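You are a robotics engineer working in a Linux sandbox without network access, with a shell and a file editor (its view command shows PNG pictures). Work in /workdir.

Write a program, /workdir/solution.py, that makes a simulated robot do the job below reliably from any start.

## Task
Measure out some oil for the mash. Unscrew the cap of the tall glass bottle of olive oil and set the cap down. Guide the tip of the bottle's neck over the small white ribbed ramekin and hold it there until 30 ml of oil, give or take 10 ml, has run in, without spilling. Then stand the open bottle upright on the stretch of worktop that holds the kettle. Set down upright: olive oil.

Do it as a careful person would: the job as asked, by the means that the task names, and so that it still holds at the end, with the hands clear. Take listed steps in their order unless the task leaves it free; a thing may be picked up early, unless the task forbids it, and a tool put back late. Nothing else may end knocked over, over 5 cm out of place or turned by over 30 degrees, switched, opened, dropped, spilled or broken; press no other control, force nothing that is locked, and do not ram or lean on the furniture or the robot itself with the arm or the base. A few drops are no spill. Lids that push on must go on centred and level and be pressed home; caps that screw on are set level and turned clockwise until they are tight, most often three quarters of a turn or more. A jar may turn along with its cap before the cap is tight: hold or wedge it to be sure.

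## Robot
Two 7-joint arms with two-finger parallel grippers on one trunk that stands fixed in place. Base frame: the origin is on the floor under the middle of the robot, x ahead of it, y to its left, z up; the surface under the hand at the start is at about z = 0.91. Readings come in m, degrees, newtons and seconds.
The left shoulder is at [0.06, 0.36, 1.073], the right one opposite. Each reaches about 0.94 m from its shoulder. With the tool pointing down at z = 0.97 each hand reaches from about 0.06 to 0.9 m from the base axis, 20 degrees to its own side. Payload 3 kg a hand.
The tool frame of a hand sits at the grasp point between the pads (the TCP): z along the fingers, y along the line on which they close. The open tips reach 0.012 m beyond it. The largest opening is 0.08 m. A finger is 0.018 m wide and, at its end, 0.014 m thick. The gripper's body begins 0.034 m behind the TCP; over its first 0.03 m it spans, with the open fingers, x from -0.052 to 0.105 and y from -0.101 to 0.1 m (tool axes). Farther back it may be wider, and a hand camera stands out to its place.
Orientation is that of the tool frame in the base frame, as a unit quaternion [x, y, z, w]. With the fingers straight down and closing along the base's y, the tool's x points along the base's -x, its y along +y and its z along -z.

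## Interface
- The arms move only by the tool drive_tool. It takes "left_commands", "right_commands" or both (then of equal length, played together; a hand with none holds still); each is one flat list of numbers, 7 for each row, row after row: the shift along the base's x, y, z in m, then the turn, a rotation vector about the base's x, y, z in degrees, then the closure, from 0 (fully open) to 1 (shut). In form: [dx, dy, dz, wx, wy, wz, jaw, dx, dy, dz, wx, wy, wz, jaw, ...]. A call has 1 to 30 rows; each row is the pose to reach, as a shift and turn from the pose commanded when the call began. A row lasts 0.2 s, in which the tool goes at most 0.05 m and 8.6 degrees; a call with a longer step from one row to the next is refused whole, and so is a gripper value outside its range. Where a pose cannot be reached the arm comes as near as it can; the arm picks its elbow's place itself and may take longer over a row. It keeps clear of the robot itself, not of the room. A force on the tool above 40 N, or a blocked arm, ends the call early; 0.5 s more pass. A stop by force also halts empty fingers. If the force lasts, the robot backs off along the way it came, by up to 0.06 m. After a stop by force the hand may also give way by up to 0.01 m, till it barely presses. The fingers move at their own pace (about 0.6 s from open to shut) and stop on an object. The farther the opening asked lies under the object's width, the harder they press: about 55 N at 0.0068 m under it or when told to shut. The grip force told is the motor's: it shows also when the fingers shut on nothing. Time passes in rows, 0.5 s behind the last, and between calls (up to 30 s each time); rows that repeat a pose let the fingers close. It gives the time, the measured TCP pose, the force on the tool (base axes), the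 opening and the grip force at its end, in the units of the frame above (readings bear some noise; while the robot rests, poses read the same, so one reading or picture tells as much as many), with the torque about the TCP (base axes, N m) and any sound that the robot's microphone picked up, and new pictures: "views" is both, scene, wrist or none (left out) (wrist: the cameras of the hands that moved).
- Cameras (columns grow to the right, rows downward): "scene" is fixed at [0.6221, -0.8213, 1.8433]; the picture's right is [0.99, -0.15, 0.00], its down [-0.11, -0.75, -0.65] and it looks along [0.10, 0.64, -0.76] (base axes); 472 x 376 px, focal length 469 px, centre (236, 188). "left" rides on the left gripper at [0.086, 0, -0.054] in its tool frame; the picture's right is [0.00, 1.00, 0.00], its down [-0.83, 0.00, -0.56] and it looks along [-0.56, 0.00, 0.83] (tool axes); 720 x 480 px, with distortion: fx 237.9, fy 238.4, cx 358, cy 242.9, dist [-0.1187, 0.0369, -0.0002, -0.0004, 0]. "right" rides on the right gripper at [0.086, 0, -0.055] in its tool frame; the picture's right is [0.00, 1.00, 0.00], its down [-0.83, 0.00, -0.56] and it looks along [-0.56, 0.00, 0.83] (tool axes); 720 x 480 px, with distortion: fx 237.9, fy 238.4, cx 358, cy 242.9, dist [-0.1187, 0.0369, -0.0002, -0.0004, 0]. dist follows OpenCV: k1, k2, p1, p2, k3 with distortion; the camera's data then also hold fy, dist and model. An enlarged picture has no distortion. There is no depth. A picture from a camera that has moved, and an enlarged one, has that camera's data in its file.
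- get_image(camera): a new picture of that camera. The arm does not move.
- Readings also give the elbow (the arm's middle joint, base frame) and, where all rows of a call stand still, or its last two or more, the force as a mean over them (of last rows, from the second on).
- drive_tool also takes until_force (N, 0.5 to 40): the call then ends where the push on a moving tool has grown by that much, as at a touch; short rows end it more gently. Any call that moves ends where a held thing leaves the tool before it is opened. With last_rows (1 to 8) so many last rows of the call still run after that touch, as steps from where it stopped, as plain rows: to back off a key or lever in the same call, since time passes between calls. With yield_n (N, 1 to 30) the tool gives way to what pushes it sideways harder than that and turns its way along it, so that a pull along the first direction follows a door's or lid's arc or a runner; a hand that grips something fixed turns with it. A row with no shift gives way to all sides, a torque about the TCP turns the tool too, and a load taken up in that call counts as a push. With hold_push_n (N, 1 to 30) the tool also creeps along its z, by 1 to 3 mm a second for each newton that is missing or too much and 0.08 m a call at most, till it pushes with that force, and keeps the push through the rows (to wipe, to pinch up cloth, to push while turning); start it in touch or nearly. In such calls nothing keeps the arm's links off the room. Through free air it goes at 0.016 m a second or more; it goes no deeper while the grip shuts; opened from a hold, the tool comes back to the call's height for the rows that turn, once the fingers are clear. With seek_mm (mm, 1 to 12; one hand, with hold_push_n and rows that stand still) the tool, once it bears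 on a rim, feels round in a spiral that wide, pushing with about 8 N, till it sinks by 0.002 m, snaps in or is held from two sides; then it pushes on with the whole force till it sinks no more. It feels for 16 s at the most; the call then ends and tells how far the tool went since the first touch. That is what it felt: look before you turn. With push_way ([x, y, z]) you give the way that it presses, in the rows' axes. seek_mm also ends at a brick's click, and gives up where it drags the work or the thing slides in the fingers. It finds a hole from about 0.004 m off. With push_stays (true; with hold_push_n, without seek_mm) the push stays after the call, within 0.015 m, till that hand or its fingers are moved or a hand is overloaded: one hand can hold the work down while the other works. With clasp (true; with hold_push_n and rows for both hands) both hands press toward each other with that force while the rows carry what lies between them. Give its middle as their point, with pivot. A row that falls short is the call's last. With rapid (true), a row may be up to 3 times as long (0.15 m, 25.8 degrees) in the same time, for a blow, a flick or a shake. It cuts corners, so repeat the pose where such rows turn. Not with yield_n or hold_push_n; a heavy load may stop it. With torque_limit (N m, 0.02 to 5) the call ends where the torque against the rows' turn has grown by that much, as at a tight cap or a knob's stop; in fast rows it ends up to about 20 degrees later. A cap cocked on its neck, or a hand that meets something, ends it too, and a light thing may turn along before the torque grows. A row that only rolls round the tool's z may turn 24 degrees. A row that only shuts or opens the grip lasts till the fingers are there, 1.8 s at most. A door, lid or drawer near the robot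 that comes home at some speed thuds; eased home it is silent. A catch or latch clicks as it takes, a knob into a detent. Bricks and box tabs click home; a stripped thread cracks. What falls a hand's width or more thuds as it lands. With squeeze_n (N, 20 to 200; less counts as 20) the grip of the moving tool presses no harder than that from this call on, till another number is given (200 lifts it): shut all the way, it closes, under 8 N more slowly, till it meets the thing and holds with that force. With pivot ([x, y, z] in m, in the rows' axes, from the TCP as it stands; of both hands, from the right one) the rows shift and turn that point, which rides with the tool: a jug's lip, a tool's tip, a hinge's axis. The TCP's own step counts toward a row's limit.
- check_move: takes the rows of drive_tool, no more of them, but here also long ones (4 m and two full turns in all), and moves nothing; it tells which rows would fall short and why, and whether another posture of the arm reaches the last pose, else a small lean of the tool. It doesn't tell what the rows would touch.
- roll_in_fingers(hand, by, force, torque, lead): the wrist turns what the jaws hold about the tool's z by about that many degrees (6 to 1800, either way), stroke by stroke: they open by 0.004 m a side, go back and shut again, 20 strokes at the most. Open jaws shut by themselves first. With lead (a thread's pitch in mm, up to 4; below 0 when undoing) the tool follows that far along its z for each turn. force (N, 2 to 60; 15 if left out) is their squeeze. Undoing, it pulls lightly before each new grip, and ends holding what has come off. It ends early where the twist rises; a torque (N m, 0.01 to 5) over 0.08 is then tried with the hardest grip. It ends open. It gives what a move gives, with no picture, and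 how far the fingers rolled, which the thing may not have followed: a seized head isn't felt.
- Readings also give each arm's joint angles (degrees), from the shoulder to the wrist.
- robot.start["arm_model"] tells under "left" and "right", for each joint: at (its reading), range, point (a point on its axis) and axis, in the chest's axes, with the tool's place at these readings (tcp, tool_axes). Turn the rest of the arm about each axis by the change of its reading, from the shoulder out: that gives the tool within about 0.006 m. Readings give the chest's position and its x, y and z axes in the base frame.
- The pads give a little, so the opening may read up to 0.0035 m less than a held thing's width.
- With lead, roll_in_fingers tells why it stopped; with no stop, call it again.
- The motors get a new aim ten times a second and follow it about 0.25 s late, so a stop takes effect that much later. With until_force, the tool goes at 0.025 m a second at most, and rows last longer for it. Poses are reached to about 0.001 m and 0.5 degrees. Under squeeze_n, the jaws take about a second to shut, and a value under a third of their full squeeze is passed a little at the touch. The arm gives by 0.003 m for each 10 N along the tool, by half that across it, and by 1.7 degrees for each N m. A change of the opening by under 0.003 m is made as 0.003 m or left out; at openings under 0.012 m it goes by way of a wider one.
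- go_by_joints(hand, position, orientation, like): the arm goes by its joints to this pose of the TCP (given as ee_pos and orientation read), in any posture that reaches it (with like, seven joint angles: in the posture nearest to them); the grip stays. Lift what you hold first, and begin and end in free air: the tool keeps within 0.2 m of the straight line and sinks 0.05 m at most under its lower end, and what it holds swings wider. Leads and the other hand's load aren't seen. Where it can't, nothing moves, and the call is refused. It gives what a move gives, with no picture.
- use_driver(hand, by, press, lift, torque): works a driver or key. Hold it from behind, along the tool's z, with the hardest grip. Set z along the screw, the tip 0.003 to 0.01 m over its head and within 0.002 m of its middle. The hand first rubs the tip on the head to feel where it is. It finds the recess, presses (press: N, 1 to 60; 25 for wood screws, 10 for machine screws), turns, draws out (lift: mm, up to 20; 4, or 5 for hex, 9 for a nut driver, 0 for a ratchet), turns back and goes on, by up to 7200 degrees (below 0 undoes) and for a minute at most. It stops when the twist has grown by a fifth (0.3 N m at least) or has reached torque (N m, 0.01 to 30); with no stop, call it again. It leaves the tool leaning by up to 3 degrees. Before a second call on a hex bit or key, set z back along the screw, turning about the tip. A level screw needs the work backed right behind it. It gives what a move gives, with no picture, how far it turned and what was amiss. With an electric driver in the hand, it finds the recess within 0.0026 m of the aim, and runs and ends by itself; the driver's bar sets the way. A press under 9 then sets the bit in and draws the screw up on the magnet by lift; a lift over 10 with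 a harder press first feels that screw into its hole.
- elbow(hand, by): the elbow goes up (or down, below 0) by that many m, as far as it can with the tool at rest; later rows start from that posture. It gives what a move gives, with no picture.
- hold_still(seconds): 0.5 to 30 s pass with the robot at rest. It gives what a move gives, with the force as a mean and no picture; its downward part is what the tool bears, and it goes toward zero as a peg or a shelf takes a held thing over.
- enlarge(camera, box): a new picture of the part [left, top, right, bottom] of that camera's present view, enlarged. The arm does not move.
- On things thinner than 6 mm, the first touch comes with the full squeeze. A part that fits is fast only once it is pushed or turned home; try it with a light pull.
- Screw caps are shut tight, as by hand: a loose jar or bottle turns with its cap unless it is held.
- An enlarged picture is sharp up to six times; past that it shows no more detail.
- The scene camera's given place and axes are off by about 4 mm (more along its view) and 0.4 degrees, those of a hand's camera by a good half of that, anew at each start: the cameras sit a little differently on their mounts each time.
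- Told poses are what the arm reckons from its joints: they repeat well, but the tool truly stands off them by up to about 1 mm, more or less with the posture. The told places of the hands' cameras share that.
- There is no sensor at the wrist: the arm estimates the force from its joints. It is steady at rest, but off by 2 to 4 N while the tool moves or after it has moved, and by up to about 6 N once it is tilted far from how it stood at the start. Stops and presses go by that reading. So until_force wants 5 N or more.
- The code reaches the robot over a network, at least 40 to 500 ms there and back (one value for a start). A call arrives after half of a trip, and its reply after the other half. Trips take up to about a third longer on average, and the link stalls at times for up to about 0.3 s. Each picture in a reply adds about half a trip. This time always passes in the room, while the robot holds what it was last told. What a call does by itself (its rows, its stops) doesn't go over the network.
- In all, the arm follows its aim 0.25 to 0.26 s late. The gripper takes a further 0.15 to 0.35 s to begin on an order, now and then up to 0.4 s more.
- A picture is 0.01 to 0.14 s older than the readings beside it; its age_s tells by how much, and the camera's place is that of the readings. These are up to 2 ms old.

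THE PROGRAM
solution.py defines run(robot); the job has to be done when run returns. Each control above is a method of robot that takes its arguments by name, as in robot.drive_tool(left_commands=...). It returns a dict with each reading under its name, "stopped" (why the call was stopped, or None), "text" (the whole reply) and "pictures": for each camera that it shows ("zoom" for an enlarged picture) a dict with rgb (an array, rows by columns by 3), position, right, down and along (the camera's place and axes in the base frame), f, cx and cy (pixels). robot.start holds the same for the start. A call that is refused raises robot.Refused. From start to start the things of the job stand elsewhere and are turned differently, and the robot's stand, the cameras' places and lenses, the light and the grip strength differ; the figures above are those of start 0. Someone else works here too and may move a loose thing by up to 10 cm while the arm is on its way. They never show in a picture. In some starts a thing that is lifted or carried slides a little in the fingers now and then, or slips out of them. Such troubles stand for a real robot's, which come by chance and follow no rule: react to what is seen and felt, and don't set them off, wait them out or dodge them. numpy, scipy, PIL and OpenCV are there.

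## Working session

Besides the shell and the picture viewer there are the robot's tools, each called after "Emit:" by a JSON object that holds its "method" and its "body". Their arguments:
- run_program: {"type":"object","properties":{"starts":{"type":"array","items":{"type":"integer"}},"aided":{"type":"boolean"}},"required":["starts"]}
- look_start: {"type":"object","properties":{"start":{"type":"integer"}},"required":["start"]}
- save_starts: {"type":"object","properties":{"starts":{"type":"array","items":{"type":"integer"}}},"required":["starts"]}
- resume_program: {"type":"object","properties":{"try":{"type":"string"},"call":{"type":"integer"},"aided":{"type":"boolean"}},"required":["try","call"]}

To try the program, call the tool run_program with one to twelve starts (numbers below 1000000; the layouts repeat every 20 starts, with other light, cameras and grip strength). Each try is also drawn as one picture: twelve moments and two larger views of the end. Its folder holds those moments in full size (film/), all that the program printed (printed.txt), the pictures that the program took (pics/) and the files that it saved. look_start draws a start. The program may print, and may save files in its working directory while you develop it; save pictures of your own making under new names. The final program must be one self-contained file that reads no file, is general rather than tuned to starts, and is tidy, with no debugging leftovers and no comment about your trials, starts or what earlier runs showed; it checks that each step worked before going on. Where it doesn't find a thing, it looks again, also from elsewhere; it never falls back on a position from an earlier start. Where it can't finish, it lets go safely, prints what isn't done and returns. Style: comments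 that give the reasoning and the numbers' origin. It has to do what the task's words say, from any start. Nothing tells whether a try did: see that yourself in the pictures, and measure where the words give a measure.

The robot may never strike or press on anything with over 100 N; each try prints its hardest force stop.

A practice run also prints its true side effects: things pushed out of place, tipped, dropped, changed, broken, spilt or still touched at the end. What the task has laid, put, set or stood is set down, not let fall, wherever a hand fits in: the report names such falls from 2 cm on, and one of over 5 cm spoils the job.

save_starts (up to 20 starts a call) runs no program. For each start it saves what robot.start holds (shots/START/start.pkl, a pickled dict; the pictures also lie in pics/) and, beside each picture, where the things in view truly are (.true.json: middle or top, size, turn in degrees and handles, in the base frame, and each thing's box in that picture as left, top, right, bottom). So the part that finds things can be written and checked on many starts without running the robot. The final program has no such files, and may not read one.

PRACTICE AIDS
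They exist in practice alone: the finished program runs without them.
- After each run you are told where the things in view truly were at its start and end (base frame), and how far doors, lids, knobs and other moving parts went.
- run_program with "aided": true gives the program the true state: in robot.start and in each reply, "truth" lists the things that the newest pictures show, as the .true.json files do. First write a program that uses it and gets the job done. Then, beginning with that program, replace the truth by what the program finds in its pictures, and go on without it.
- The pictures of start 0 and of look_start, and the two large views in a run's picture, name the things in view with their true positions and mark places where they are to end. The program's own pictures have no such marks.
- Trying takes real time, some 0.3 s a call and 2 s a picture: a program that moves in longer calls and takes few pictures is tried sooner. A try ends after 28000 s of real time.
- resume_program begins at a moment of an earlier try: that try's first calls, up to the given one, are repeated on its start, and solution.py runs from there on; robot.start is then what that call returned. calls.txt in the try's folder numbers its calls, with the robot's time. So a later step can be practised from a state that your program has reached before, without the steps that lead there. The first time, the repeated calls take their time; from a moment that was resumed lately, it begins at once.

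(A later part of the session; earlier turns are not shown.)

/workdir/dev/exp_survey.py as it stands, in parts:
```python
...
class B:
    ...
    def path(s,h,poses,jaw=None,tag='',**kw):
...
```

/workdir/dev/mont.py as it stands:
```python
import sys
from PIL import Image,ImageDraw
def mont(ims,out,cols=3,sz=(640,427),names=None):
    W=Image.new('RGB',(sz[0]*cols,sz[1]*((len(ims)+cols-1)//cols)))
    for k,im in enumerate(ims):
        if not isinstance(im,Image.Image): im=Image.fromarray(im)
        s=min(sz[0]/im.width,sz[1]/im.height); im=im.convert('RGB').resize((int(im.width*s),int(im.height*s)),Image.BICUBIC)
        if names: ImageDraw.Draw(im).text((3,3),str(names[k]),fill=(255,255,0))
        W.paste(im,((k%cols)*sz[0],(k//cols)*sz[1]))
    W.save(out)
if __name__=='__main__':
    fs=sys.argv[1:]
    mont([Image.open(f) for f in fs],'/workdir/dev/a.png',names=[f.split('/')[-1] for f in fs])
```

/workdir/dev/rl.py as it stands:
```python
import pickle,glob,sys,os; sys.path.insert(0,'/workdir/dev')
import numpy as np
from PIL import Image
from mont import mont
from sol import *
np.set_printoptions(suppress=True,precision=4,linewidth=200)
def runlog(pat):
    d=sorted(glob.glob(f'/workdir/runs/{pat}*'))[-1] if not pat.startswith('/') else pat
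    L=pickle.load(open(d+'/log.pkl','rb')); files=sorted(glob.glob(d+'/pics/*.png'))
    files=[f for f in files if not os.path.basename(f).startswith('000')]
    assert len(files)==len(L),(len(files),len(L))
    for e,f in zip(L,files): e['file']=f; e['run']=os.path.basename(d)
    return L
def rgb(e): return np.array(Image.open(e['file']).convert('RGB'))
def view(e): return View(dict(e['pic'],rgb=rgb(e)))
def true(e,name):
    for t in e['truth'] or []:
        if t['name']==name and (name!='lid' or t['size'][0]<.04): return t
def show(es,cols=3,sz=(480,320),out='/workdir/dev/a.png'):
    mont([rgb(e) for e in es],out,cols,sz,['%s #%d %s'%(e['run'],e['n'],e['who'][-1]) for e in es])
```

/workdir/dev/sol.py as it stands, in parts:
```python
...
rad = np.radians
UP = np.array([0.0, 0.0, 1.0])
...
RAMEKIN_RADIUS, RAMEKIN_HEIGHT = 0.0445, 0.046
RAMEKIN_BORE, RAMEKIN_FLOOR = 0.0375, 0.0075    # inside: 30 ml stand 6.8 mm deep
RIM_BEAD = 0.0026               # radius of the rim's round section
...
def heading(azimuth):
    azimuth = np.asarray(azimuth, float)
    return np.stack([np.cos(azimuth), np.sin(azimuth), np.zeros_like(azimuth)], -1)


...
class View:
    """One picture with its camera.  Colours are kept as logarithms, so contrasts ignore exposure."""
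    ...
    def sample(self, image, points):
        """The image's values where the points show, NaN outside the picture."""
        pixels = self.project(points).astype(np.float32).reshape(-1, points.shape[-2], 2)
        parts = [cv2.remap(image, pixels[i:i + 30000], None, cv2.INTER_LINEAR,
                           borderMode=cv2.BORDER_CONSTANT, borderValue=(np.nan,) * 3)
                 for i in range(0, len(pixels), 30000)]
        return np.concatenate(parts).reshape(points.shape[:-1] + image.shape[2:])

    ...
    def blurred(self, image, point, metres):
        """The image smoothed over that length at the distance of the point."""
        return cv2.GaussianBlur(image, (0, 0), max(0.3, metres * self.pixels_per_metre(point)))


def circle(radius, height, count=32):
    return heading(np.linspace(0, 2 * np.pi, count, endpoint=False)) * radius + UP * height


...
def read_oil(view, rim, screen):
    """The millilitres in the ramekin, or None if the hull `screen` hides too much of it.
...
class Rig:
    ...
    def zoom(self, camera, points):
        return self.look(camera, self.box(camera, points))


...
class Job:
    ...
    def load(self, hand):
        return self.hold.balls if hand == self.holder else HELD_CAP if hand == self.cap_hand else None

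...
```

```bash
cd /workdir; cat > dev/plot.py <<'EOF'
import numpy as np, cv2
from PIL import Image
COL=[(230,25,75),(60,180,75),(0,130,200),(245,130,48),(145,30,180),(70,200,200),(240,50,230),(128,128,0),(0,0,128),(0,0,0),(170,110,40),(128,128,128)]
def panel(curves,xl,yl,size=(700,350),xt=None,yt=None,title='',dots=False):
    W,H=size; im=np.full((H,W,3),255,np.uint8)
    X=lambda x:(40+(np.asarray(x,float)-xl[0])/(xl[1]-xl[0])*(W-50)); Y=lambda y:(H-20-(np.asarray(y,float)-yl[0])/(yl[1]-yl[0])*(H-30))
    for x in (xt if xt is not None else np.linspace(*xl,8)): cv2.line(im,(int(X(x)),0),(int(X(x)),H-20),(225,)*3); cv2.putText(im,'%g'%round(x,3),(int(X(x))-10,H-5),0,.35,(0,0,0))
    for y in (yt if yt is not None else np.linspace(*yl,6)): cv2.line(im,(40,int(Y(y))),(W,int(Y(y))),(225,)*3); cv2.putText(im,'%g'%round(y,3),(0,int(Y(y))+3),0,.35,(0,0,0))
    for k,(x,y,n) in enumerate(curves):
        p=np.column_stack([X(x),Y(y)]); p=np.clip(p[np.isfinite(p).all(1)],-5000,5000).astype(np.int32)
        cv2.polylines(im,[p],False,COL[k%12],1,cv2.LINE_AA)
        if dots:
            for q in p: cv2.circle(im,tuple(map(int,q)),2,COL[k%12],-1)
        cv2.putText(im,str(n),(W-110,14+12*k),0,.38,COL[k%12])
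    cv2.putText(im,title,(50,14),0,.45,(0,0,0)); return im
def save(panels,cols=2,out='/workdir/dev/a.png'):
    panels=list(panels)
    while len(panels)%cols: panels.append(panels[0]*0)
    Image.fromarray(np.vstack([np.hstack(panels[i:i+cols]) for i in range(0,len(panels),cols)])).save(out)
EOF
cat > /tmp/b.py <<'EOF'
import sys,time; sys.path.insert(0,'dev')
from rl import *
from plot import *
def prof(view,rim):
    floor = rim + UP * (RAMEKIN_FLOOR - RAMEKIN_HEIGHT + RIM_BEAD)
    wall = floor + RAMEKIN_BORE * heading(np.arctan2(*(rim - view.origin)[1::-1]) + rad(np.r_[-50:51]))
    heights = np.arange(-0.003, 0.024, 0.0001)
    g=np.median(view.sample(view.blurred(view.green, rim, 0.0002), wall[:, None] + heights[:, None] * UP), 0)
    l=np.median(view.sample(view.blurred(view.log, rim, 0.0002), wall[:, None] + heights[:, None] * UP), 0)
    return heights*np.pi*RAMEKIN_BORE**2*1e6,g-np.median(g[-50:]),l-np.median(l[-50:],0)
cams=pickle.load(open('runs/013_start5/cams.pkl','rb')); files=sorted(glob.glob('runs/013_start5/pics/*zoom.png'))[-(len(cams)-3):]
rim=np.array([0.7608,0.0956,0.9567])
V=[View(dict(c,rgb=np.array(Image.open(f).convert('RGB')))) for c,f in list(zip(cams,files))[:66]]
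far=(np.array([[0,0,9.]]),np.array([.01]))
print([(i,round(float(read_oil(v,rim,far)),1)) for i,v in enumerate(V)])
A=[(i,)+prof(V[i],rim) for i in [2,3,5,7,9,12,14,18,21,24]]
E=[e for e in runlog('012_start1') if e['who'][-1] in ('meter','pour')]
r1=np.array([0.6922,-0.2449,0.9545])
print([(i,e['who'][-1],round(float(read_oil(view(e),r1,far)),1)) for i,e in enumerate(E)])
B=[(i,)+prof(view(E[i]),r1) for i in range(len(E)-12,len(E))]
P=[]
for f,yl,t in ((lambda a:a[2],(-.1,.4),'green'),(lambda a:a[3][:,2],(-1.5,.3),'blue'),(lambda a:a[3][:,0],(-1,.3),'red')):
    for S in (A,B): P.append(panel([(a[1],f(a),a[0]) for a in S],(-10,60),yl,title=t))
save(P)
EOF
python3 /tmp/b.py
```

```text
[(0, 10.0), (1, 12.9), (2, 13.3), (3, 14.1), (4, 16.3), (5, 17.7), (6, 18.1), (7, 19.0), (8, 19.4), (9, 20.3), (10, 28.3), (11, 28.3), (12, 28.3), (13, 28.3), (14, 21.2), (15, 22.1), (16, 23.4), (17, 23.9), (18, 24.7), (19, 26.1), (20, 26.9), (21, 27.4), (22, 38.9), (23, 38.9), (24, 38.9), (25, 39.3), (26, 38.9), (27, 38.9), (28, 38.9), (29, 38.4), (30, 38.9), (31, 38.9), (32, 38.9), (33, 38.9), (34, 30.9), (35, 32.7), (36, 35.3), (37, 38.4), (38, 39.8), (39, 41.1), (40, 42.0), (41, 43.3), (42, 52.1), (43, 52.1), (44, 52.1), (45, 52.1), (46, 52.1), (47, 51.7), (48, 52.1), (49, 52.1), (50, 51.7), (51, 52.1), (52, 52.1), (53, 52.1), (54, 45.1), (55, 46.8), (56, 48.6), (57, 51.7), (58, 52.6), (59, 54.3), (60, 55.2), (61, 56.1), (62, 57.0), (63, 57.4), (64, 66.3), (65, 66.3)]
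[(0, 'pour', 0.0), (1, 'pour', 0.0), (2, 'meter', 0.0), (3, 'meter', 0.0), (4, 'meter', 0.0), (5, 'meter', 0.0), (6, 'meter', 0.0), (7, 'meter', 0.0), (8, 'meter', 0.0), (9, 'meter', 0.0), (10, 'meter', 0.0), (11, 'meter', 0.0), (12, 'meter', 0.0), (13, 'meter', 0.0), (14, 'meter', 0.2), (15, 'meter', 9.1), (16, 'meter', 13.2), (17, 'pour', 23.0), (18, 'meter', 23.0), (19, 'meter', 23.4), (20, 'meter', 23.9), (21, 'meter', 23.0), (22, 'meter', 23.4), (23, 'meter', 23.4), (24, 'meter', 23.0), (25, 'meter', 23.0), (26, 'meter', 23.0), (27, 'meter', 18.1), (28, 'meter', 22.1), (29, 'meter', 23.4), (30, 'meter', 23.9), (31, 'meter', 23.9), (32, 'meter', 25.2), (33, 'meter', 26.9), (34, 'pour', 32.3), (35, 'meter', 30.9), (36, 'meter', 31.4), (37, 'meter', 31.4), (38, 'meter', 31.8), (39, 'meter', 31.4), (40, 'meter', 30.9), (41, 'meter', 31.4), (42, 'meter', 30.9), (43, 'meter', 31.8), (44, 'meter', 31.4), (45, 'meter', 31.4), (46, 'meter', 31.4), (47, 'pour', 31.4), (48, 'meter', 31.4), (49, 'meter', 31.4), (50, 'meter', 31.4), (51, 'meter', 30.9), (52, 'meter', 31.4), (53, 'meter', 31.4), (54, 'meter', 31.4), (55, 'meter', 31.4), (56, 'meter', 31.8), (57, 'meter', 31.8), (58, 'meter', 30.9), (59, 'meter', 31.4), (60, 'meter', 31.4), (61, 'meter', 31.4), (62, 'meter', 31.8), (63, 'meter', 31.4), (64, 'meter', 31.8), (65, 'meter', 31.4), (66, 'meter', 30.9), (67, 'meter', 30.5), (68, 'meter', 31.4), (69, 'meter', 30.9), (70, 'meter', 30.9), (71, 'meter', 31.4), (72, 'meter', 31.8), (73, 'meter', 31.4), (74, 'meter', 30.9), (75, 'meter', 31.4), (76, 'meter', 30.9), (77, 'meter', 30.9), (78, 'meter', 31.4), (79, 'meter', 31.8), (80, 'meter', 30.5), (81, 'meter', 30.9), (82, 'meter', 31.8), (83, 'meter', 31.8), (84, 'meter', 30.9), (85, 'meter', 31.4), (86, 'meter', 31.4), (87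, 'meter', 30.5), (88, 'meter', 30.9), (89, 'meter', 31.4), (90, 'meter', 31.4), (91, 'meter', 30.9), (92, 'meter', 30.9), (93, 'meter', 30.9), (94, 'meter', 28.3), (95, 'pour', 35.8)]
```

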